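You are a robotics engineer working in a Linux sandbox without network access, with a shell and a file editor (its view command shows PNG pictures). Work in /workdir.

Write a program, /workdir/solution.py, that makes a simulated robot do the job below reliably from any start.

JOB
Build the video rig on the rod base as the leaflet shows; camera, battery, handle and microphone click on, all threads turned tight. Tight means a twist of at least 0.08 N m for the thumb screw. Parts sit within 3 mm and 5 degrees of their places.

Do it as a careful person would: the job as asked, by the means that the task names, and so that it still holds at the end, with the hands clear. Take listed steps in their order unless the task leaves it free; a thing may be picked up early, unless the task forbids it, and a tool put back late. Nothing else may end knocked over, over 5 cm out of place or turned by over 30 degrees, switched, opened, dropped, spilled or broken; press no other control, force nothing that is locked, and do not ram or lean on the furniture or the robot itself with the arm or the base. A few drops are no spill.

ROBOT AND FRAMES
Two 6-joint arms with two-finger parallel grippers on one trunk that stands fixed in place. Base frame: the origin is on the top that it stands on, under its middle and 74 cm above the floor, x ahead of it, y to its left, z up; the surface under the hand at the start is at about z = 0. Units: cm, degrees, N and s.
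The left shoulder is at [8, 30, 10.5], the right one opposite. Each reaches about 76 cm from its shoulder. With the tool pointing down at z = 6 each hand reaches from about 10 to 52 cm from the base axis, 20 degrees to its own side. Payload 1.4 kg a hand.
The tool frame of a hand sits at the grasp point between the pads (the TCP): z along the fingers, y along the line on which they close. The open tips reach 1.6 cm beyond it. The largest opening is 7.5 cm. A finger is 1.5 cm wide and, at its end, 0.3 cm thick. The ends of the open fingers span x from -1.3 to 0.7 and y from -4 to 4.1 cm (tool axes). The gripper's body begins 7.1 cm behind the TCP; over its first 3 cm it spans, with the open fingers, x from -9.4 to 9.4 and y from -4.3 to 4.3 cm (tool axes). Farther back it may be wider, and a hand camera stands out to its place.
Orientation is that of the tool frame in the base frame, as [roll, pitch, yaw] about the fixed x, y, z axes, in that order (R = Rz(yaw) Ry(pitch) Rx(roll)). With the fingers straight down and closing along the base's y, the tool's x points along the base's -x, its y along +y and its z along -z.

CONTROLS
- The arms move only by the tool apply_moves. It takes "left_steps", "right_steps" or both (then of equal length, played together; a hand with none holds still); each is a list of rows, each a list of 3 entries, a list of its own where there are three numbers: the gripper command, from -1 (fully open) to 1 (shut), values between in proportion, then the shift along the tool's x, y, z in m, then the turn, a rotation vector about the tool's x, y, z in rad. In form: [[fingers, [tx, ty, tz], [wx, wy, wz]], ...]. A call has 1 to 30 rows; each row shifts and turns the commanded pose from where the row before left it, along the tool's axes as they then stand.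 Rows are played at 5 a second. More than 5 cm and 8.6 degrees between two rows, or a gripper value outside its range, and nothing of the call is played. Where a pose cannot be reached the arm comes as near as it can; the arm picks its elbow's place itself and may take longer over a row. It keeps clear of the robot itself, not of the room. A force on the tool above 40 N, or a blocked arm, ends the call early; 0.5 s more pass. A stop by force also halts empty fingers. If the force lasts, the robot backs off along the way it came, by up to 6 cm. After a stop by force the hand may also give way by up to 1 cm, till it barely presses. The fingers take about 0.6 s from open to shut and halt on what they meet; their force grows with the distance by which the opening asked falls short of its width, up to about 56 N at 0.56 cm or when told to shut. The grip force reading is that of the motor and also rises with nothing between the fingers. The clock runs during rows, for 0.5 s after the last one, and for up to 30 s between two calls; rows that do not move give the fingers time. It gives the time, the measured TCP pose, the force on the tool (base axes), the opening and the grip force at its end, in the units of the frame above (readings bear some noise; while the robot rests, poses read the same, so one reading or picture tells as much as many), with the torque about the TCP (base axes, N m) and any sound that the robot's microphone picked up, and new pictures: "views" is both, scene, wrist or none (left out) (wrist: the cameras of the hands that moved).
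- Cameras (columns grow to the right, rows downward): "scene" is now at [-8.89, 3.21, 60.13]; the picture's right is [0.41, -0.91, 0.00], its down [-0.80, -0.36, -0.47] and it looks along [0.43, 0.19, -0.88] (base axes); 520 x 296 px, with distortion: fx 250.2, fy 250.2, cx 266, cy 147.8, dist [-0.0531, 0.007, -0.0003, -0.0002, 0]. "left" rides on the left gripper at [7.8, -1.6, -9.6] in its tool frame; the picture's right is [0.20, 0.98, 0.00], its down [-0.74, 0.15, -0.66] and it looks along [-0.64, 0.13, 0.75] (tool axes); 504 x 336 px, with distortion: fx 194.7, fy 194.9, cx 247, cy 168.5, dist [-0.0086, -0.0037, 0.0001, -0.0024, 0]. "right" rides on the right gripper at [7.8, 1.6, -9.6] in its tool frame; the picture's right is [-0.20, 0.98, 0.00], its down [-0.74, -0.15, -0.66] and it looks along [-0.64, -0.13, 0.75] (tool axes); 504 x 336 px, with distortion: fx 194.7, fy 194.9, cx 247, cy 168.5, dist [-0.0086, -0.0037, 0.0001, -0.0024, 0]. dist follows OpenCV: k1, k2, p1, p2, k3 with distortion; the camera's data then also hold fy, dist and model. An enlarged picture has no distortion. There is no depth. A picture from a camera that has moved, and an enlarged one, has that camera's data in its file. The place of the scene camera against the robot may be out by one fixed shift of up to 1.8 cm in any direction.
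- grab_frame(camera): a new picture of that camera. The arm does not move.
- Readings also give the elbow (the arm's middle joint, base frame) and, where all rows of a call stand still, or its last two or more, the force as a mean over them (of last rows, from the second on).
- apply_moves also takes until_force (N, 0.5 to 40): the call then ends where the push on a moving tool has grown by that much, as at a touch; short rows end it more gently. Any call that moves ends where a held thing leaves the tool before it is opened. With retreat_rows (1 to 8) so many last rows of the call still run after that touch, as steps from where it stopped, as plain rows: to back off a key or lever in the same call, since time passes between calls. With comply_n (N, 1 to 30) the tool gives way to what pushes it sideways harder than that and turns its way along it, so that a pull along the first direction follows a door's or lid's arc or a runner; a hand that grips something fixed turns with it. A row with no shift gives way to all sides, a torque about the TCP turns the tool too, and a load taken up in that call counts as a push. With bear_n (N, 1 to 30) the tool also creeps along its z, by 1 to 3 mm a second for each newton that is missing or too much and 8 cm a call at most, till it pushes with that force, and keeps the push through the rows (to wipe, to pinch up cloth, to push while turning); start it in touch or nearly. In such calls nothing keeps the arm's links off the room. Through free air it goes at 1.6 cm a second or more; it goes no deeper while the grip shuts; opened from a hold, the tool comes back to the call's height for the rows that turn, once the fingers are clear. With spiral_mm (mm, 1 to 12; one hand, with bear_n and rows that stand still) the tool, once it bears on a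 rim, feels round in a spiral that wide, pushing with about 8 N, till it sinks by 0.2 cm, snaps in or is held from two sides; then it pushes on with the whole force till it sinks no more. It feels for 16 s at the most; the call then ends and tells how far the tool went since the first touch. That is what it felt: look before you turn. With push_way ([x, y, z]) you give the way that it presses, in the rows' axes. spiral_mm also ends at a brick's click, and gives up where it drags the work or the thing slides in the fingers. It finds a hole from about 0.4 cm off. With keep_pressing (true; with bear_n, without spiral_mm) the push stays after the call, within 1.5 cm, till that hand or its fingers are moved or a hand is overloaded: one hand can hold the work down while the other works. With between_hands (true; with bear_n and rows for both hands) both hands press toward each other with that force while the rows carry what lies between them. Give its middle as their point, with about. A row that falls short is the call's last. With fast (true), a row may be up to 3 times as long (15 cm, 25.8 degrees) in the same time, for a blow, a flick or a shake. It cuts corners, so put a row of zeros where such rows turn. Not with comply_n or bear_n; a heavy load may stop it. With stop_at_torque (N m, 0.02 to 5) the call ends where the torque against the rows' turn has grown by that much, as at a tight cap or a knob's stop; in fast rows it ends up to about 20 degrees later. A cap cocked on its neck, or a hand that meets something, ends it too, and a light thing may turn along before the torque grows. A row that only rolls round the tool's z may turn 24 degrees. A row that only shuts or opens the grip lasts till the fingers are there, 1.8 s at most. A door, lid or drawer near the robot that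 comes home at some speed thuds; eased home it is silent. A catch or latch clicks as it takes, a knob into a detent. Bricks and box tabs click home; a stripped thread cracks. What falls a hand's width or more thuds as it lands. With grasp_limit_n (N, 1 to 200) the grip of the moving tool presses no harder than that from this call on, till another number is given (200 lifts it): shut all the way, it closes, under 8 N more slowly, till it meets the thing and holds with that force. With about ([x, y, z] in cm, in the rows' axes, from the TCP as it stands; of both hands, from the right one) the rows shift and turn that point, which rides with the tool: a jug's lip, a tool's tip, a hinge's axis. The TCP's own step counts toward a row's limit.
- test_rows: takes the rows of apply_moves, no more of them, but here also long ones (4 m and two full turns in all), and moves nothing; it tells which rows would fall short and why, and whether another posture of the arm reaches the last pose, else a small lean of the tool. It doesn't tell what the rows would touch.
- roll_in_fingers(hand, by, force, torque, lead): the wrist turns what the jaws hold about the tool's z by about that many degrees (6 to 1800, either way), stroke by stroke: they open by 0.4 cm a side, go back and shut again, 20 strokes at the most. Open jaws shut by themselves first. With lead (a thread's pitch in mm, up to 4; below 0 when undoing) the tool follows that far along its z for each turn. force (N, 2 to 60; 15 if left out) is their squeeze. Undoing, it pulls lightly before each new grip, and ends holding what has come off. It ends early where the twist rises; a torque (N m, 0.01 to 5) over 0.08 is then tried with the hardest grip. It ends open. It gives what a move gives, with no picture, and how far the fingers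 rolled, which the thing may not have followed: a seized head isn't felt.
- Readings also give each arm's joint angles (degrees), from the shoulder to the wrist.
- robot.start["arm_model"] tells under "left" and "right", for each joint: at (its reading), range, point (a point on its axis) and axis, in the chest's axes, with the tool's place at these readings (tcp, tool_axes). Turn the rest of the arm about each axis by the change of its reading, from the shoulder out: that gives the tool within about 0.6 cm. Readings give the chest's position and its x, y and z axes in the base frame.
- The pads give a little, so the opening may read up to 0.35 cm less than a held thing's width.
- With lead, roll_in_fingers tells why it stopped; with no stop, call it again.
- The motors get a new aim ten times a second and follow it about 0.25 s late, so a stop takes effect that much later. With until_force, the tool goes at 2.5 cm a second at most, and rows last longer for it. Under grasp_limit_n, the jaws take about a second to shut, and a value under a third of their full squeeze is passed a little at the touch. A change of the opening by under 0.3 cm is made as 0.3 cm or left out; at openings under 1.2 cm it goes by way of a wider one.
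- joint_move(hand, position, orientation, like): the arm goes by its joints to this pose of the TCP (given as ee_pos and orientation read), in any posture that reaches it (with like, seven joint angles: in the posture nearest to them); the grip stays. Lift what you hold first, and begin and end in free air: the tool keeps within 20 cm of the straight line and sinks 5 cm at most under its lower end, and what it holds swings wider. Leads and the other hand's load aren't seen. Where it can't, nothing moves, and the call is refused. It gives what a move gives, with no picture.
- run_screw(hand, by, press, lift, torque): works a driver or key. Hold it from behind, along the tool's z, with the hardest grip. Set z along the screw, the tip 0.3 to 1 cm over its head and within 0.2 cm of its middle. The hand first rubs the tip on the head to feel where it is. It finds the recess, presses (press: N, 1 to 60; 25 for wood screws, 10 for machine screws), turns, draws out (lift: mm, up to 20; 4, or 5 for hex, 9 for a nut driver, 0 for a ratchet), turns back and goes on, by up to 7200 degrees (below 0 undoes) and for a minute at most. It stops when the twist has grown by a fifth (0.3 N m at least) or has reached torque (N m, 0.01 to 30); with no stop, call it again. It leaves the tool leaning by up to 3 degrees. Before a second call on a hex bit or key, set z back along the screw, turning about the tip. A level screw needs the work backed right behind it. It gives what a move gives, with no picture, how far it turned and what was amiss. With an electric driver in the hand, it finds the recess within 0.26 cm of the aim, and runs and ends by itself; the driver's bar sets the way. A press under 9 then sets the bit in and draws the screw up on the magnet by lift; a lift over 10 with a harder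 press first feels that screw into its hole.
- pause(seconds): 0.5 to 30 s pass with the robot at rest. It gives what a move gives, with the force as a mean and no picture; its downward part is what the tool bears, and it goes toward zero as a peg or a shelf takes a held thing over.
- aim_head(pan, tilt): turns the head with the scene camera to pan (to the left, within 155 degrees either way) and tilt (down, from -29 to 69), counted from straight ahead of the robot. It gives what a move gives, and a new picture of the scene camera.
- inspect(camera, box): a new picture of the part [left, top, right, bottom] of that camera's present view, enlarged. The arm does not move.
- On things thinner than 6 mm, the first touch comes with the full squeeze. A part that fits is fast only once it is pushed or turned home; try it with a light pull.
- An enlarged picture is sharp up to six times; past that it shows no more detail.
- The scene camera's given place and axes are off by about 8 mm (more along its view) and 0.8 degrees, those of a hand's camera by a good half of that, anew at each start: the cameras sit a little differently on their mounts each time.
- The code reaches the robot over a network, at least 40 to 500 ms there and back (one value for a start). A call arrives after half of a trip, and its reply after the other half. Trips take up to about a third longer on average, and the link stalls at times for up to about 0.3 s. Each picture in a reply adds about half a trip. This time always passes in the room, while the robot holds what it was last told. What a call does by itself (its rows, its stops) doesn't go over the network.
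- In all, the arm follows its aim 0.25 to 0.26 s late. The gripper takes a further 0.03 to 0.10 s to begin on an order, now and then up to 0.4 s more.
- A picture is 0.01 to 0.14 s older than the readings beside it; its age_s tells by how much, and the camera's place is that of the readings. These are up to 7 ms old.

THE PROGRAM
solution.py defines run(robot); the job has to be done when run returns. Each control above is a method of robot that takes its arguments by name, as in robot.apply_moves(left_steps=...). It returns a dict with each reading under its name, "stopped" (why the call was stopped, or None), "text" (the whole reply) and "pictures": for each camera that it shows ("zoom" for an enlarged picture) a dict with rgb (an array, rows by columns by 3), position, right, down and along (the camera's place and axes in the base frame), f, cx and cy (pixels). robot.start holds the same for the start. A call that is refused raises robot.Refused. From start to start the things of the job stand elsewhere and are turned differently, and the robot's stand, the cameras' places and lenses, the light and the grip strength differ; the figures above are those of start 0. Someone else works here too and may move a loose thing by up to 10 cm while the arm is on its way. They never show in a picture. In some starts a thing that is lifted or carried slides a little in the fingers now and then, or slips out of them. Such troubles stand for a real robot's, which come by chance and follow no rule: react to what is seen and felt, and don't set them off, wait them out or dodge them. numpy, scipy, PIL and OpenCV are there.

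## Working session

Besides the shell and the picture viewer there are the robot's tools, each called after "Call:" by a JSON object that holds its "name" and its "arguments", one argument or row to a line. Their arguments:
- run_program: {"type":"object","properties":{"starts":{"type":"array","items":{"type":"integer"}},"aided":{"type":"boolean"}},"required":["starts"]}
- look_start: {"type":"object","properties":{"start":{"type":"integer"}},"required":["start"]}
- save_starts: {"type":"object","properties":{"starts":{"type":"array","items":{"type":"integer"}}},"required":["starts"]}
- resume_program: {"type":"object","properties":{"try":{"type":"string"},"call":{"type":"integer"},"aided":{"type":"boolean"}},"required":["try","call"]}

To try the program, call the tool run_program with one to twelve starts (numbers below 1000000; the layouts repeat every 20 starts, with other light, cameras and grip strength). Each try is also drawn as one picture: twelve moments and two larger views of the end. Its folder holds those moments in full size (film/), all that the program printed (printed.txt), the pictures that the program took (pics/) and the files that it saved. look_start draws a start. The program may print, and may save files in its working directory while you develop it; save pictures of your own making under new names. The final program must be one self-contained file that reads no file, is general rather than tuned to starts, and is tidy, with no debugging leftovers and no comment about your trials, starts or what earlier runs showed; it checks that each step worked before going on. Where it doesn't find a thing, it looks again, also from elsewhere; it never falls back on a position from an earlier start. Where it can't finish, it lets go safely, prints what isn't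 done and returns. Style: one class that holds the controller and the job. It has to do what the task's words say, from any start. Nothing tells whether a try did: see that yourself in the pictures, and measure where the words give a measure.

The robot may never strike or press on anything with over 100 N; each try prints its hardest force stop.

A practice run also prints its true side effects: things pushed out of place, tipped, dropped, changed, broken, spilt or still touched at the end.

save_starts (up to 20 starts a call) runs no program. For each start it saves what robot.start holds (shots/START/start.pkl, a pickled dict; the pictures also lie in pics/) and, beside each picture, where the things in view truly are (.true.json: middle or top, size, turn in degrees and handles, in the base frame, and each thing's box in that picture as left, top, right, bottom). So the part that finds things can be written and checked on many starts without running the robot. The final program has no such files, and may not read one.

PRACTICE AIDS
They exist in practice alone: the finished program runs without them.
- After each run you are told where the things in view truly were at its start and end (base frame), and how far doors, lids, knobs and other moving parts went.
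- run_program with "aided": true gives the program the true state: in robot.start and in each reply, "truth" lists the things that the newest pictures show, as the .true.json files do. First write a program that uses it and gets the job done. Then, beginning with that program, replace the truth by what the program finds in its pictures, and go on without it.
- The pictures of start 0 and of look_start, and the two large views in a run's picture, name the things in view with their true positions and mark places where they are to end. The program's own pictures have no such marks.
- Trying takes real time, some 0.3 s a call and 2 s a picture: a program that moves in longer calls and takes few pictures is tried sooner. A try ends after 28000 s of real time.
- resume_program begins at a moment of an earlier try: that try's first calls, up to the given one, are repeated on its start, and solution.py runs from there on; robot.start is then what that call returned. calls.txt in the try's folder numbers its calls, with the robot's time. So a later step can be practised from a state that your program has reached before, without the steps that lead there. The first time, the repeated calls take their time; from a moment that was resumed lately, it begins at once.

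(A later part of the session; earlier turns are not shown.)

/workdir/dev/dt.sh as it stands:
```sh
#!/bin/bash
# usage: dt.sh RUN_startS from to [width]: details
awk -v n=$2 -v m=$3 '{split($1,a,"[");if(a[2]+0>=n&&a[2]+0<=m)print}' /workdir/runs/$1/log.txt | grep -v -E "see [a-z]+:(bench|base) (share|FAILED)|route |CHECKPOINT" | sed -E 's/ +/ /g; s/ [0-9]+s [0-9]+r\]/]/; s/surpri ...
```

```bash
cd /workdir/dev; ./dt.sh 063_start67 943 1075 190 | grep -v "resync\|settle" | grep -v "see .*:hood" | head -120
```

```text
[943] see right:green filter share 0.99 n 96 sur 1.7 moved 0.09cm 1.4deg colour 0.92
[943] see scene:green filter share 0.91 n 38 sur 19.9 moved 0.08cm 1.5deg colour 0.34
[943] LEFT green filter [0.11 14.44 4.67 -0.03 0. 0.01] off [0.18 1.4] []
[943] DONE green filter green filter error 0.30 []
[947] PLAN orange filter 0.3s 44>l45:1.9
[947] PICK orange filter left w 3.2 grasp [0. 0.42 8.92] [-0. -0.71 -0.71]
[948] play left 1 {} lag [0.23 0.15 0. 0.27 -0.06 0.07] F [-0.2, -0.4, -0.2] w 3.86 []
[951] see left:orange filter share 0.83 n 271 sur 2.1 moved 0.32cm 5.8deg colour 0.81 SLIP
[953] see left:orange filter share 0.79 n 282 sur 3.5 moved 0.07cm 1.6deg colour 0.82
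[959] play left 1 {'grasp_limit_n': 200} lag [-0.06 0.03 0.01 -0.01 -0.02 -0.06] F [-1.4, -0.7, 0.6] w 3.13 []
[963] see left:orange filter share 0.72 n 397 sur 1.9 moved 0.19cm 0.2deg colour 0.80
[963] see scene:orange filter share 0.78 n 201 sur 23.0 moved 0.22cm 0.3deg colour 0.33
[963] PLAN orange filter 0.3s 44>l45:0.2
[963] PUT orange filter left orange filter [0.06 16.38 4.52 -0.01 0. 0.02]
[967] see left:orange filter share 0.79 n 394 sur 3.2 moved 0.17cm 1.2deg colour 0.76
[967] see scene:orange filter FAILED n 221
[971] see left:orange filter share 0.74 n 398 sur 2.8 moved 0.18cm 0.4deg colour 0.71
[971] see scene:orange filter share 0.79 n 218 sur 20.0 moved 0.23cm 0.5deg colour 0.53
[977] advance to 6.35 got 6.86 lag [0.06 0.42 0.35 0.16 -0.05 0.15] F [0.5, 0.1, 1.6] side [-0.04 -0.13 -0.] [-0.64 -0.54 -0.06]
[981] see left:orange filter share 0.76 n 396 sur 4.0 moved 0.04cm 0.3deg colour 0.68
[981] see scene:orange filter share 0.75 n 209 sur 3.5 moved 0.03cm 0.3deg colour 0.62
[987] advance to 6.35 got 6.88 lag [0.05 0.2 0.67 -0.15 -0.21 0.25] F [0.7, -0.5, 1.6] side [-0.05 -0.15 -0.] [-0.59 -0.24 -0.04]
[991] see left:orange filter share 0.78 n 396 sur 2.5 moved 0.02cm 0.2deg colour 0.70
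[991] see scene:orange filter share 0.76 n 120 sur 17.4 moved 0.04cm 0.3deg colour 0.58
[992] ACROSS orange filter
[998] see right:orange filter share 0.80 n 327 sur 10.8 moved 0.56cm 0.7deg colour 0.61 SLIP
[998] see left:orange filter share 0.80 n 397 sur 2.1 moved 0.55cm 0.7deg colour 0.73 SLIP
[998] see scene:orange filter share 0.75 n 222 sur 6.4 moved 0.58cm 0.7deg colour 0.95 SLIP
[1004] advance to 6.35 got 7.08 lag [-0.17 0.6 0.35 0.46 -0.49 0.07] F [0.5, 0.0, 1.8] side [0.14 -0.08 -0.] [-1.21 -0.71 0.03]
[1008] see left:orange filter share 0.76 n 395 sur 9.0 moved 0.12cm 0.7deg colour 0.68
[1008] see scene:orange filter FAILED n 206
[1011] advance to 6.35 got 6.44 lag [-0.05 0.32 -0.24 0.24 0.14 0.11] F [0.7, -0.4, -0.7] side [0.04 0.21 -0.01] [-0.12 -0.23 0.26]
[1012] advance to 5.70 got 5.83 lag [-0.03 0.05 0.17 -0.16 -0.19 0.04] F [0.2, 0.9, 0.1] side [-0.02 0.13 -0.] [-0.15 0.09 -0.02]
[1013] play left 1 {'grasp_limit_n': 6} lag [0. 0.08 -0.02 0.06 -0.07 0.06] F [0.7, -0.6, -0.6] w 3.16 []
[1014] advance to 4.46 got 4.47 lag [-0.11 -0.19 0.18 0.01 -0.25 -0.16] F [-1.0, 1.5, -0.8] side [0.14 0.12 -0.] [-0.14 0.02 -0.03]
[1015] advance to 3.17 got 3.13 lag [-0.02 -0.22 0.12 0.09 -0.1 -0.05] F [1.9, -0.4, -0.2] side [0.07 0.06 -0.] [-0.05 0.03 -0.05]
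[1016] advance to 1.83 got 1.85 lag [0.06 -0.15 0.21 -0.07 -0.01 0.03] F [0.7, -0.7, 0.0] side [-0.02 0.03 -0.] [0.02 0.04 -0.09]
[1017] advance to 0.55 got 0.60 lag [-0.19 -0.07 0.18 -0.2 -0.13 -0.15] F [-0.5, -0.4, -1.0] side [0.15 0.24 -0.01] [-0.01 0.03 0.14]
[1018] advance to 0.00 got 0.14 lag [-0.14 -0.1 0.39 -0.35 -0.23 -0.02] F [-2.4, 2.7, -2.2] side [0.12 0.18 -0.01] [-0.09 0.16 0.12]
[1019] advance to -0.34 got 0.08 lag [-0.15 0.26 0.39 -0.07 -0.17 0.1] F [0.1, 0.6, 2.0] side [0.18 0.13 -0.01] [-0.49 -0.26 0.24]
[1021] see left:orange filter share 0.94 n 81 sur 17.7 moved 0.07cm 0.5deg colour 0.76
[1021] see scene:orange filter share 1.04 n 21 sur 9.8 moved 0.08cm 0.6deg colour 0.93
[1022] advance to -0.34 got 0.14 lag [-0.14 0.46 0.12 0.59 -0.11 0.5] F [-0.9, 0.2, 1.1] side [0.17 0.05 -0.] [-0.83 -0.43 0.57]
[1024] see left:orange filter share 0.98 n 50 sur 4.7 moved 0.79cm 19.6deg colour 0.78 SLIP
[1024] see scene:orange filter share 0.98 n 22 sur 15.5 moved 0.81cm 19.6deg colour 0.94 SLIP
[1024] TROUBLE the orange filter has turned in the fingers ['fit', 'fit', 'fetch', 'bring', 'put', 'put', 'finish', 'trim', 'advance', 'advance', 'tool_at']
[1024] RECOVER False
[1025] play left 1 {'grasp_limit_n': 200} lag [-0.08 0.45 0.15 0.56 -0.13 0.47] F [-0.9, 0.3, 0.9] w 3.13 []
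[1028] see left:orange filter share 0.88 n 68 sur 0.7 moved 0.10cm 0.6deg colour 0.75
[1028] see scene:orange filter share 1.01 n 22 sur 4.3 moved 0.10cm 0.6deg colour 0.93
[1030] play left 1 {'grasp_limit_n': 6} lag [-0.02 0.05 -0.03 0.12 0.01 0.18] F [1.1, 0.6, 0.7] w 3.16 []
[1030] TROUBLE the orange filter has turned in the fingers ['fit', 'fit', 'adjust', 'finish', 'deepen', 'advance', 'advance', 'tool_at']
[1030] RECOVER True
[1031] play left 1 {'grasp_limit_n': 200} lag [-0.12 0.04 -0.04 0.13 -0. 0.21] F [-0.3, 0.2, 0.2] w 3.13 []
[1034] see left:orange filter share 0.93 n 62 sur 0.5 moved 0.07cm 0.2deg colour 0.73
[1034] see scene:orange filter share 1.01 n 23 sur 4.2 moved 0.07cm 0.2deg colour 0.94
[1037] PLAN orange filter 1.4s 47>l0:12.2
[1037] PUT orange filter left None [-5.03 41.74 1.01 1.13 0.01 0.]
[1038] play left 15 {} lag [0. 0. 0. 0. 0. 0.] F [-2.5, 0.8, 1.0] w 3.21 ['stopped in row 15 (left hand): the force on the tool passed its limit at 41 N (the readings are from after the stop
[1038] TROUBLE IN RECOVER RuntimeError('a move was stopped: stopped in row 15 (left hand): the force on the tool passed its limit at 41 N (the readings are from after the stop); the commande
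[1038] RECOVER False
[1039] play left 1 {'grasp_limit_n': 200} lag [0.03 -0.08 0.04 -0.16 0.28 -0.03] F [-2.9, -0.9, 1.9] w 3.21 []
[1042] see left:orange filter FAILED n 389
[1042] see scene:orange filter share 0.93 n 139 sur 9.5 moved 0.57cm 13.2deg colour 0.91
[1045] PLAN orange filter 0.2s 47>l52:0.5
[1045] PUT orange filter left orange filter [0.01 16.46 4.57 -0.02 0.01 -0.04]
[1049] see left:orange filter share 0.82 n 389 sur 21.2 moved 0.30cm 2.0deg colour 0.68
[1049] see scene:orange filter share 0.91 n 217 sur 8.7 moved 0.31cm 1.9deg colour 0.95
[1054] see left:orange filter share 0.76 n 393 sur 17.4 moved 0.16cm 3.2deg colour 0.68 SLIP
[1054] see scene:orange filter share 0.84 n 215 sur 1.3 moved 0.17cm 3.3deg colour 0.95 SLIP
[1059] advance to 6.35 got 6.44 lag [-0. -0.1 0.08 0.38 -0.37 0.04] F [1.0, 0.4, -0.3] side [0.03 -0.17 0.] [-0.44 -0.04 -0.21]
[1060] advance to 5.70 got 5.85 lag [0.09 0.06 0.12 0.23 0. 0.04] F [0.3, -0.8, 0.0] side [-0.03 -0.15 0.] [-0.25 -0.27 -0.17]
[1061] play left 1 {'grasp_limit_n': 6} lag [0.08 0.03 0.15 0.19 -0.03 -0.02] F [0.0, -0.5, 0.4] w 3.16 []
[1062] advance to 4.55 got 4.75 lag [0.04 -0.06 0.42 -0.19 -0.18 -0.02] F [0.1, -0.6, 0.0] side [-0.03 -0.12 0.] [-0.22 -0.04 -0.21]
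[1063] advance to 3.45 got 3.70 lag [0.13 -0.01 0.55 -0.38 0.07 0.04] F [0.6, -1.2, 0.2] side [-0.08 -0.14 0.] [-0.05 -0.12 -0.18]
[1064] advance to 2.40 got 2.53 lag [0.12 0.13 0.07 0.12 0.05 0.04] F [-0.3, 0.5, -0.4] side [-0.09 -0.13 0.] [-0.17 -0.22 -0.2]
[1065] advance to 1.23 got 1.22 lag [0.13 0.11 -0.23 0.39 0.05 0.14] F [-0.3, 0.5, -1.1] side [-0.12 -0.13 0.] [-0.13 -0.1 -0.15]
[1066] advance to 0.00 got 0.31 lag [0.09 0.14 0.43 -0.27 -0.15 0.07] F [0.3, -0.6, 0.7] side [-0.09 -0.15 0.] [-0.27 -0.09 -0.23]
[1067] advance to -0.34 got 0.01 lag [-0. 0.19 0.5 -0.41 -0.08 -0.03] F [0.2, -0.4, 0.9] side [0.02 -0.05 0.] [-0.22 -0.17 -0.07]
[1069] see left:orange filter share 0.96 n 67 sur 18.4 moved 0.19cm 0.3deg colour 0.71
[1069] see scene:orange filter share 1.05 n 22 sur 1.6 moved 0.19cm 0.3deg colour 0.94
[1071] play left 1 {'grasp_limit_n': 3} lag [0.08 0.16 -0.11 0.15 0.01 0.23] F [1.7, -0.6, -0.4] w 3.19 []
[1072] play left 1 {} lag [-0.01 0.15 -0.09 0.1 -0.08 0.24] F [1.0, -0.5, -0.3] w 3.89 []
```

```bash
cd /workdir/dev; cat ../src/d_belief.py
```

```text
# ---------------------------------------------------------------- the controller

class RigBuilder:
    """Keeps one joint estimate of the arms, cameras and parts, and builds the rig with it."""

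    def __init__(self, robot):
        self.robot = robot
        self.rng = np.random.default_rng(0)
        self.kinds = kinds_of_parts()
        self.stand, self.keep_out = stand_shape(), keep_out_shape()
        self.bench, self.furniture = bench_shapes(base_solids() + holder_solids())
        self.building_room = shape([box(both(7), (-12, 27), (0, 20), "white")], 5)
        self.slots, self.parents, self.values, self.cov = {}, {}, {}, np.zeros((0, 0))
        self.parts, self.entered, self.placed, self.tight, self.snaps = {}, {}, {}, set(), 0
        self.doing, self.handled, self.mishaps, self.fumbles, self.misses = (None, None), set(), {}, [], []
        self.false_leads, self.refuted, self.last_seen = [], {}, {}
        self.lenses, self.board = dict(robot.start["pictures"]), {}
        self.motors, self.grip = {}, {hand: -1.0 for hand in HANDS}
        self.margin, self.headroom, self.squeeze = 4.0, 0.0, 0.0
        self.note(robot.start)
        self.aims = dict(self.motors)
        self.add("stand", "bench", np.eye(4), spread([2, 2, 0.3], [0.8, 0.8, 2]))
        self.add("base", "bench", np.eye(4), np.zeros((6, 6)))
        for hand in HANDS:
            mount = inverse(self.tool_reading(hand)) @ make_view(self.lenses[hand]).given
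            self.add(hand + " arm", "stand", np.zeros(6), np.radians(1.6) ** 2 * np.eye(6))
            self.add(hand, hand + " arm", np.eye(4), GIVE)
            self.add(hand + " camera", hand, mount, spread([0.3, 0.3, 0.7], 0.5))

    # ------------------------------------------------------------ the estimate

    def add(self, name, parent, value, cov):
        """Enter a pose on its parent, or an arm's joint offsets, in the estimate."""
        if name not in self.slots:
            self.slots[name] = slice(len(self.cov), len(self.cov) + 6)
            self.cov = np.pad(self.cov, (0, 6))
        slot = self.slots[name]
        self.cov[slot] = self.cov[:, slot] = 0
        self.cov[slot, slot] = cov
        self.parents[name], self.values[name] = parent, value

    def locate(self, name):
        """A pose in the world, and the rates at which the estimate's errors twist it."""
        if name == "bench":
            return np.eye(4), np.zeros((6, len(self.cov)))
        pose, rates = self.locate(self.parents[name])
        step, own = self.values[name], np.eye(6)
        if step.ndim == 1:
            hand = name.split()[0]
            points, axes, step = skeleton(hand, self.joints(hand))
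            own = np.vstack([(np.cross(axes, step[:3, 3] - points) @ step[:3, :3]).T, (axes @ step[:3, :3]).T])
        rates = adjoint(inverse(step)) @ rates
        rates[:, self.slots[name]] += own
        return pose @ step, rates

    def pose(self, name):
        return self.locate(name)[0]

    def relation(self, name, base):
        """One pose as seen from another, with its rates."""
        (pose, rates), (origin, origin_rates) = self.locate(name), self.locate(base)
        seen = inverse(origin) @ pose
        return seen, rates - adjoint(inverse(seen)) @ origin_rates

    def attach(self, name, parent):
        """From now on the part rides on another parent."""
        change = np.eye(len(self.cov))
        self.values[name], change[self.slots[name]] = self.relation(name, parent)
        self.cov = change @ self.cov @ change.T
        self.parents[name] = parent

    def relabel(self, name, spin):
        """Turn the frame of a part back by one of its symmetries."""
        slot, change = self.slots[name], adjoint(spin)
        self.values[name] = self.values[name] @ inverse(spin)
        self.cov[slot] = change @ self.cov[slot]
        self.cov[:, slot] = self.cov[:, slot] @ change.T

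    def squared(self, name):
        return name in PARTS and self.parents[name] in HANDS and self.parts[name].firm

    def slack(self, name, shift, degrees):
        """Covariance of how a part may have moved: between the pads, along its opening, or over the table."""
        kind = self.parts[name]
        if self.parents[name] in HANDS:
            free, origin = (1, 0, 1, 0, 1, 0), inverse(self.values[name])
        elif name in self.entered:
            place = self.entered[name].to
            swing = np.r_[X, Z] * (name == "hood")
            free, origin = np.r_[place.out, 0, 0, 0] + swing + (place.depth < 0.8), frame(kind.model.middle)
        else:
            free, origin = (1, 1, 0, 0, 0, 1), frame(kind.model.middle, self.pose(name)[:3, :3].T)
        most = np.repeat([shift, degrees], 3)
        least = 0 if self.squared(name) else np.minimum(most / 5, np.repeat([0.06, 2], 3))
        cov = spread(*np.where(free, most, least).reshape(2, 3))
        return without_spin(kind, adjoint(origin) @ cov @ adjoint(origin).T)

    def doubt(self, name, shift, degrees):
        """Allow for a part having moved by about so much."""
        self.cov[self.slots[name], self.slots[name]] += self.slack(name, shift, degrees)

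    def absorb(self, rates, info, pull):
        """Take in a measurement of a twist, given in information form."""
        cross = self.cov @ rates.T
        gain = cross @ np.linalg.inv(np.eye(6) + info @ rates @ cross)
        change = gain @ pull
        self.cov -= gain @ info @ cross.T
        self.cov = (self.cov + self.cov.T) / 2
        for name, slot in self.slots.items():
            value = self.values[name]
            self.values[name] = value + change[slot] if value.ndim == 1 else value @ from_twist(change[slot])

    def ground(self, name):
        """Take in that a loose part neither floats nor sinks into what it lies on."""
        solids = self.model(name).solids
        points = np.vstack([part.points for part in solids])
        rounding = np.concatenate([np.full(len(part.points), part.rounding) for part in solids])
        for highest in (0.65, -0.02, -0.02, -0.02):
            pose, rates = self.locate(name)
            at = carry(pose, points)
            room = at[:, 2] - rounding - floor_height(at, -0.4)
            propped = min(gaps(model, carry(inverse(place), at), rounding, 0.3).min() for model, place in self.obstacles([name]))
            if room.min() > highest or room.min() < -0.6 or propped < min(room.min(), 0.3):
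                break
            rise = np.r_[pose[2, :3], np.cross(points[room.argmin()], pose[2, :3])]
            self.absorb(rates, np.outer(rise, rise) / 0.03 ** 2, -rise * room.min() / 0.03 ** 2)

    def lies_steadily(self, name):
        """Whether a loose part, as estimated, lies on one of its sides or else on an edge or another thing."""
        kind, pose = self.parts[name], self.pose(name)
        downs = (kind.twins[:, None] @ kind.spins)[..., :3, :3] @ -pose[2, :3]
        return (np.max(downs @ np.transpose(kind.rests + kind.falls)) > (0.95 if kind.axis is None else 0.985)
                or np.ptp(floor_height(carry(pose, kind.hull))) > 0 or self.crowding(kind, pose, self.obstacles([name]), 1).min() < 0.4)

    def note(self, reply):
        """Take in the readings of a reply."""
        self.reply = reply
        self.snaps += str(reply.get("heard")).count("snap") - str(reply.get("heard")).count("pop")
        for hand in HANDS:
            angles = np.radians(reply[hand + "_joint angles"])[[0, 1, 3, 4, 5, 6]] - [0, 0, 0, 0, np.pi / 2, 0]
            angles[[0, 4, 5]] *= -SIDE[hand]
            motors = (angles + solve_arm(hand, self.tool_reading(hand))) / 2
            if hand in self.slots:
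                kept, slot = np.exp(-np.linalg.norm(motors - self.motors[hand]) / 0.5), self.slots[hand]
                self.values[hand] = from_twist(kept * to_twist(self.values[hand]))
                self.cov[slot] *= kept
                self.cov[:, slot] *= kept
                self.cov[slot, slot] += (1 - kept ** 2) * GIVE
            self.motors[hand] = motors
        return reply

    def tool_reading(self, hand):
        axes = Rotation.from_euler("xyz", self.reply[hand + "_orientation"], degrees=True).as_matrix()
        return frame(self.reply[hand + "_ee_pos"], axes)

    def opening(self, hand):
        return self.reply[hand + "_grip_width"]

    def burden(self, hand):
        """The middle of what a hand holds, in the tool's frame, and its weight."""
        name = self.held(hand)
        return (np.zeros(3), 0.0) if name is None else (self.middle(name, self.values[name]), self.parts[name].weight)

    def lag(self, hand):
        """How far the motors trail their aim, beyond what the burden explains."""
        return self.aims[hand] - self.motors[hand] + torques(hand, self.motors[hand], *self.burden(hand)) / STIFFNESS

    def joints(self, hand):
        """The true angles of an arm's joints."""
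        motors, play = self.motors[hand], BACKLASH * np.clip(2 * self.lag(hand) / FRICTION_LAG, -1, 1)
        return motors + self.values[hand + " arm"] + sag(hand, motors, *self.burden(hand)) - play

    def joints_for(self, hand, tools, lean=0.0):
        """Joint angles for poses of the tool, which may lean outward by some degrees to reach them."""
        tools = inverse(self.values["stand"]) @ tools @ inverse(self.values[hand])
        joints, used = solve_arm(hand, tools), 0
        for _ in range(5 * (lean > 0)):
            used = np.clip(used + 0.3 * (joints[..., 3] - UPPER[3] + 0.02), 0, np.radians(lean))
            plane = turn(2, joints[..., 0])
            axes = plane @ turn(1, -used) @ np.swapaxes(plane, -1, -2) @ tools[..., :3, :3]
            joints = solve_arm(hand, frame(tools[..., :3, 3], axes))
        return joints

    def model(self, name):
        if name in HANDS:
            return fingers_shape(self.opening(name))
        return self.bench if name == "bench" else self.parts[name].model

    def middle(self, name, pose=None):
        return carry(self.pose(name) if pose is None else pose, self.model(name).middle[None])[0]

    def held(self, hand):
        return next((name for name in self.parts if self.parents[name] == hand), None)

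    def loose(self):
        return [name for name in PARTS if name in self.parts and self.parents[name] not in HANDS and name not in self.entered]

    def surface_height(self, spots):
        """The height of the table, the board or the rod base under spots."""
        on_base = carry(inverse(self.pose("base")), np.c_[spots[:, :2], np.zeros(len(spots))])
        return np.where((np.abs(on_base[:, :2]) < (4.6, 9)).all(1), 4.8, floor_height(spots))

    def free_base(self):
        """From now on, allow for the rod base shifting on the board."""
        self.bench, self.furniture = bench_shapes(holder_solids())
        self.parts["base"] = SimpleNamespace(model=shape(base_solids()), axis=None, faintest=0.3)

    # ------------------------------------------------------------ seeing

    def take(self, camera, points=None, zoom=6.0):
        """A picture of a camera, enlarged around points of the world if there are any."""
        if points is None:
            picture = self.robot.grab_frame(camera=camera)["pictures"][camera]
        else:
            lens = self.lenses[camera]
            size = np.array(np.shape(lens["rgb"])[1::-1])
            seen = carry(inverse(self.pose(camera + " camera")), points)
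            rays = (seen[:, :2] / np.maximum(seen[:, 2:], 1)).clip(-1.5, 1.5)
            square = np.sum(rays ** 2, 1, keepdims=True)
            bent = rays * (1 + lens["dist"][0] * square + lens["dist"][1] * square ** 2)
            pixels = (lens["f"] * bent + [lens["cx"], lens["cy"]]).clip(0, size)
            half = size / 2 * np.clip(np.max(1.15 * np.ptp(pixels, axis=0) / size), 1 / zoom, 0.98)
            middle = np.clip((pixels.min(0) + pixels.max(0)) / 2, half + 1, size - half - 1)
            edges = [int(round(edge)) for edge in np.r_[middle - half, middle + half]]
            picture = self.robot.inspect(camera=camera, box=edges)["pictures"]["zoom"]
        view = make_view(picture)
        view.camera, view.board = camera, self.board.get(camera)
        return view

    def balls(self, hand, joints=None):
        """The balls of an arm and its hand in the world, in some posture or as they stand now."""
        arm, arm_radii, tool = arm_balls(hand, self.joints(hand) if joints is None else joints)
        middles, radii = hand_balls(hand, self.opening(hand))
        return carry(self.values["stand"], np.vstack([arm, carry(tool @ self.values[hand], middles)])), np.r_[arm_radii, radii]

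    def screen(self, camera, name):
        """A test for which points, in a camera's frame, lie behind the arms or behind other things."""
        eye = self.pose(camera + " camera")
        middles, radii = (np.concatenate(column) for column in zip(*map(self.balls, HANDS)))
        middles = carry(inverse(eye), middles)
        reach = np.linalg.norm(middles, axis=1)
        radii = radii + 0.05 + 0.004 * reach
        ahead = (reach > 6) & (name not in HANDS)
        middles, radii, reach = middles[ahead], radii[ahead], reach[ahead]
        others = [(self.model(other), inverse(self.pose(other)) @ eye)
                  for other in ["bench", *self.parts, *{camera} & set(HANDS)] if other != name]

        def blocked(points):
            rays, distance = unit(points), np.linalg.norm(points, axis=1)
            along = rays @ middles.T
            inside = radii ** 2 - reach ** 2 + along ** 2
            out = np.any((inside > 0) & (along > 0) & (along - np.sqrt(inside.clip(0)) < distance[:, None]), 1)
            for model, into in others:
                out |= hidden(model, into[:3, 3], carry(into, points - 0.25 * rays), None, 0.05)
            return out
        return blocked

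    def match(self, view, name, least=0.6, tries=1):
        """The best fit of a known thing to a picture, if it shows well enough."""
        seen, rates = self.relation(name, view.camera + " camera")
        model, blocked = self.model(name), self.screen(view.camera, name)
        cov = rates @ self.cov @ rates.T + about_middle(model, seen, 0.05, 0.3)
        fits = [track(view, model, seen, cov, rng, blocked) for rng in [None] * (name in PARTS) + [self.rng] * tries]
        fit = max((fit for fit in fits if fit), key=lambda fit: fit.support - fit.surprise, default=None)
        if fit is None or fit.count < 20 or fit.share < least or fit.surprise > 24:
            return None
        if name in self.parts:
            fit.colour = colour_match(view, model, fit.pose, blocked)
            if fit.colour < self.parts[name].faintest * least:
                return None
        return fit

    def observe(self, view, name, least=0.6, tries=1):
        """Take in where a picture shows a known thing."""
        fit = self.match(view, name, least, tries)
        if fit is not None:
            model, (seen, rates) = self.model(name), self.relation(name, view.camera + " camera")
            misfit = about_middle(model, seen, 0.02, 0.1)
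            if name in PARTS:
                along_ray = (model.middle - inverse(seen)[:3, 3]) * 0.035 / model.radius
                misfit[:3, :3] += np.outer(along_ray, along_ray)
            if self.squared(name):
                hold = adjoint(inverse(self.values[name]))
                misfit += hold @ spread((0, 0.05, 0), (0.6, 0, 0.6)) @ hold.T
            soften = np.linalg.inv(np.eye(6) + fit.info @ misfit)
            self.absorb(rates, soften @ fit.info, soften @ (fit.info @ fit.twist + fit.pull))
        return fit

    def pinched(self, name):
        """Whether a part that a hand holds reaches in between the pads."""
        pads = carry(inverse(self.values[name]), corners((-0.5, 0, 0.5), 0, (-0.4, 0.3, 0.9, 1.4)))
        return self.parents[name] not in HANDS or gaps(self.model(name), pads, np.zeros(len(pads)), 1).min() < 0.25

    def follow(self, views, name, slips, least=0.6):
        """Take in where pictures show a part; together they decide whether it has slipped by some cm and degrees."""
        values, cov, outcomes = self.values, self.cov, []
        showing = [self.shows(view.camera, name) > 0.2 for view in views]
        for (shift, degrees), first in [((0, 0), 0), *itertools.product(slips, range(len(views)))]:
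            self.values, self.cov = dict(values), cov.copy()
            self.doubt(name, shift, degrees)
            fits = [self.observe(views[first], name, 0.78 if shift else least, 2 if shift else 1)]
            if not shift or fits[0] and self.pinched(name):
                fits += [self.observe(view, name, least) for view in views if view is not views[first]]
                score = sum(fit.support * fit.colour - fit.surprise for fit in fits if fit)
                outcomes.append((0.95 * score - 12 - degrees / 2 if shift else score, any(fits), self.values, self.cov))
            if not shift and any(fits) and all(fit and fit.share > 0.9 and fit.surprise < 6 for fit in itertools.compress(fits, showing)):
                break
        _, seen, self.values, self.cov = max(outcomes, key=lambda outcome: outcome[0])
        return seen

    def observe_bench(self, views, slips=()):
        """Take in where pictures show the board and the rod base."""
        for view in views:
            self.observe(view, "bench")
        if "base" in self.parts:
            self.doubt("base", 0.02, 0.1)
            self.follow(views, "base", slips)

    def shows(self, camera, name):
        """The share of a part's near side that a camera can see."""
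        size = np.array(np.shape(self.lenses[camera]["rgb"])[1::-1])
        view = SimpleNamespace(f=self.lenses[camera]["f"], size=size, centre=size / 2)
        return near_side(view, self.model(name), self.relation(name, camera + " camera")[0], self.screen(camera, name))[2].mean()

    def outline_of(self, name, grow=0.0):
        points = carry(self.pose(name), self.model(name).points)
        return np.vstack([points + grow * way for way in (X, -X, Y, -Y)])

    def learn_board(self, view):
        """Take the board's colour in this camera as the reference for all other colours."""
        points = carry(inverse(self.pose(view.camera + " camera")), corners(np.arange(-9, 20), np.arange(-34, 48), 0.85))
        points = points[in_picture(view, project(view, points))]
        column, row = project(view, points[~self.screen(view.camera, None)(points)]).astype(int).T
        view.board = self.board[view.camera] = np.median(view.image[row, column], 0)

    # ------------------------------------------------------------ finding things

    def aim_head(self, pan, tilt):
        before = self.lenses["scene"]
        self.lenses["scene"] = self.note(self.robot.aim_head(pan=pan, tilt=tilt))["pictures"]["scene"]
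        view = make_view(self.lenses["scene"])
        error = inverse(make_view(before).given) @ self.values["scene camera"] if "scene camera" in self.slots else np.eye(4)
        self.add("scene camera", "stand", view.given @ error, spread(1.3, 0.9))
        view.camera = "scene"
        return view

    def tiles(self):
        """Two enlarged scene pictures that cover the work area."""
        return [self.take("scene", corners((-12, 22), both(19, y), 2), 2.0) for y in (-15, 29)]

    def find_bench(self):
        spots = corners(np.arange(14, 48, 0.6), np.arange(-48, 48, 0.6), 0)
        for pan, tilt in ((0, 55), (-20, 52), (20, 52)):
            view = self.aim_head(pan, tilt)
            pixels = project(view, carry(inverse(view.given), spots))
            column, row = pixels[in_picture(view, pixels)].astype(int).T
            colours = view.image[row, column]
            warmth = np.log((colours[:, 1] + 20) / (colours[:, 2] + 20))
            view.board = np.median(colours[warmth > np.percentile(warmth, 60)], 0)
            fits = [track(view, self.bench, inverse(view.given) @ pose, spread(1.3, [1, 1, 2]), self.rng)
                    for _, pose in 2 * guesses(view, view.given, self.bench, 0, [-Z], spots[:, :2], lambda at: 0 * at[:, 0], 2)]
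            fit = max((fit for fit in fits if fit), key=lambda fit: fit.support, default=None)
            if fit is None or fit.share < 0.45:
                continue
            found = view.given @ fit.pose
            self.values["stand"] = inverse(frame(found[:3, 3] * [1, 1, 0], turn(2, np.arctan2(found[1, 0], found[0, 0]))))
            self.values["scene camera"] = inverse(fit.pose @ self.values["stand"])
            views = self.tiles()
            if all([self.observe(tile, "bench", 0.45, 2) for tile in views]):
                self.learn_board(view)
                return self.find_leaflet(view)
        raise RuntimeError("the rod base was not found")

    def find_leaflet(self, view):
        """See where the leaflet leans behind the board."""
        model, eye = leaflet_shape(), self.pose("scene camera")
        poses = [frame((25.5, y, 0.7), turn(1, np.radians(30.2))) for y in np.arange(-10, 23, 4)]
        cov = about_middle(model, poses[0], (2, 2, 0.05), (0.05, 0.2, 3))
        fits = [fit for pose in poses if (fit := track(view, model, inverse(eye) @ pose, cov, self.rng)) and fit.share > 0.6]
        if fits:
            self.keep_out = keep_out_shape(eye @ max(fits, key=lambda fit: fit.support).pose)

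    def mask_known(self, view):
        """Rule out the colours of what has been found already, where it lies in the picture."""
        view.colours = None
        maps, back = colour_maps(view), inverse(self.pose(view.camera + " camera"))
        for hand in HANDS:
            middles, radii = self.balls(hand)
            for middle, radius in zip(carry(back, middles), radii):
                if middle[2] > 6:
                    for colour in LOOK_ALIKES[1]:
                        cv2.circle(maps[COLOURS.index(colour)], tuple(project(view, middle).astype(int).tolist()),
                                   int(view.f * radius / middle[2]), 0.1, -1)
        for model, pose in self.obstacles():
            seen = back @ pose
            for part in model.solids[:1] if model is self.keep_out else model.solids:
                points = carry(seen, part.points + part.rounding * np.sign(part.points - part.middle))
                if points[:, 2].min() > 2:
                    rim = cv2.convexHull(np.round(project(view, points)).astype(np.int32))
                    for colour in next(group for group in LOOK_ALIKES if part.colour in group):
                        cv2.fillConvexPoly(maps[COLOURS.index(colour)], rim, 0.1)

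    def clashes(self, kind, pose):
        """Whether a part at this pose would lie inside something else."""
        points = carry(pose, kind.hull)
        return any(np.mean(gaps(model, carry(inverse(at), points), np.zeros(len(points)), 0.1) < -0.3) > 0.25
                   for model, at in self.obstacles())

    def identify(self, view, name, near, reach):
        """Look for a part within reach of a point of the world, and enter it if it is clearly there."""
        kind, eye = self.kinds[PARTS[name]], self.pose(view.camera + " camera")
        self.mask_known(view)
        steps = np.arange(-reach, reach + 0.1, 0.3)

        def likely(downs, count):
            spots = corners(steps, steps, 0)[:, :2] + near[:2]
            return [pose for _, pose in guesses(view, eye, kind.model, kind.key, downs, spots, self.surface_height, count)
                    if not self.clashes(kind, pose)]
        poses = [(pose, OVERHANGING if np.ptp(floor_height(carry(pose, kind.hull))) else RESTING, 1.0)
                 for pose in likely(kind.rests + kind.falls, 10)]
        if name in self.handled:
            poses += [(pose, PROPPED, 0.85) for pose in likely(kind.tilts, 25)]
        poses += [(seat, SEATED, 1.2) for seat in SEATS.get(PARTS[name], []) if np.linalg.norm(seat[:2, 3] - near[:2]) < reach + 2]
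        blocked, best = self.screen(view.camera, name), (0, None, None)
        for (pose, play, bonus), rng in itertools.product(poses, (None, self.rng)):
            fit = track(view, kind.model, inverse(eye) @ pose, looseness(kind, pose, *play), rng, blocked)
            if fit is not None and fit.count > 25 and fit.share > 0.74:
                colour, shown = colour_match(view, kind.model, fit.pose, blocked), near_side(view, kind.model, fit.pose, blocked)[2]
                score = bonus * fit.support * colour ** 2
                clear = colour > max(kind.faintest, 0.43 / fit.share) and shown.mean() > 0.55
                if clear and score > best[0] and (play is SEATED or not self.clashes(kind, eye @ fit.pose)):
                    best = score, eye @ fit.pose, play
        if best[1] is None:
            return False
        expected = self.values[name][:3, :3] if name in self.handled else AS_LAID_OUT
        pose = max(best[1] @ kind.twins, key=lambda twin: np.sum(twin[:3, :3] * expected))
        self.add(name, "bench", pose, looseness(kind, pose, *best[2]))
        self.parts[name] = kind
        self.observe(view, name)
        if best[2] is not SEATED:
            self.ground(name)
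        if best[2] in (OVERHANGING, PROPPED):
            ray = np.r_[0.4 * unit((eye[:3, 3] - self.middle(name)) @ self.pose(name)[:3, :3]), 0, 0, 0]
            self.cov[self.slots[name], self.slots[name]] += np.outer(ray, ray)
        return True

    def search(self, views, names):
        """Look for parts all over some pictures, and check each likely place in an enlarged one."""
        spots = corners(np.arange(-26, 28, 0.4), np.arange(-48, 60, 0.4), 0)[:, :2]
        for name in names:
            kind, likely = self.kinds[PARTS[name]], []
            for view in views:
                view.board = self.board[view.camera]
                self.mask_known(view)
                eye, blocked = self.pose(view.camera + " camera"), self.screen(view.camera, name)
                likely += [(score, pose, view.camera) for score, pose in
                           guesses(view, eye, kind.model, kind.key, kind.rests + kind.falls, spots, self.surface_height, 6)
                           if not self.clashes(kind, pose)]
                likely += [(0.9 * colour_match(view, kind.model, inverse(eye) @ seat, blocked) ** 2, seat, view.camera)
                           for seat in SEATS.get(PARTS[name], [])]
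            leads, tried = [], []
            for score, pose, camera in likely:
                near = carry(pose, kind.model.solids[kind.key].middle[None])[0]
                failures = sum(other == name and np.linalg.norm(near - spot) < 2 for other, spot in self.false_leads)
                refuted = camera == "scene" and np.linalg.norm(near - self.refuted.get(name, np.inf)) < 2
                leads += [(score * 0.7 ** failures, near, pose, camera)] * int(score > 0.1 and not refuted)
            for _, near, pose, camera in sorted(leads, key=lambda lead: -lead[0]):
                if len(tried) == 5 or any(np.linalg.norm(near - other) < 2 for other in tried):
                    continue
                zoom = self.take(camera, carry(pose, 1.3 * (kind.model.points - kind.model.middle) + kind.model.middle),
                                 6.0 if camera == "scene" else 3.0)
                if self.identify(zoom, name, near, min(3.0, 0.6 * kind.model.radius + 0.3)):
                    break
                tried.append(near)
                self.false_leads.append((name, near))

    def missing(self):
        return [name for name in PARTS if name not in self.parts]

    def forget(self, name):
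        self.last_seen[name] = self.pose(name)[:3, 3]
        self.attach(name, "bench")
        self.parts.pop(name, None)
        self.entered.pop(name, None)
        self.misses.clear()
        self.placed = {step: other for step, other in self.placed.items() if other != name}
```

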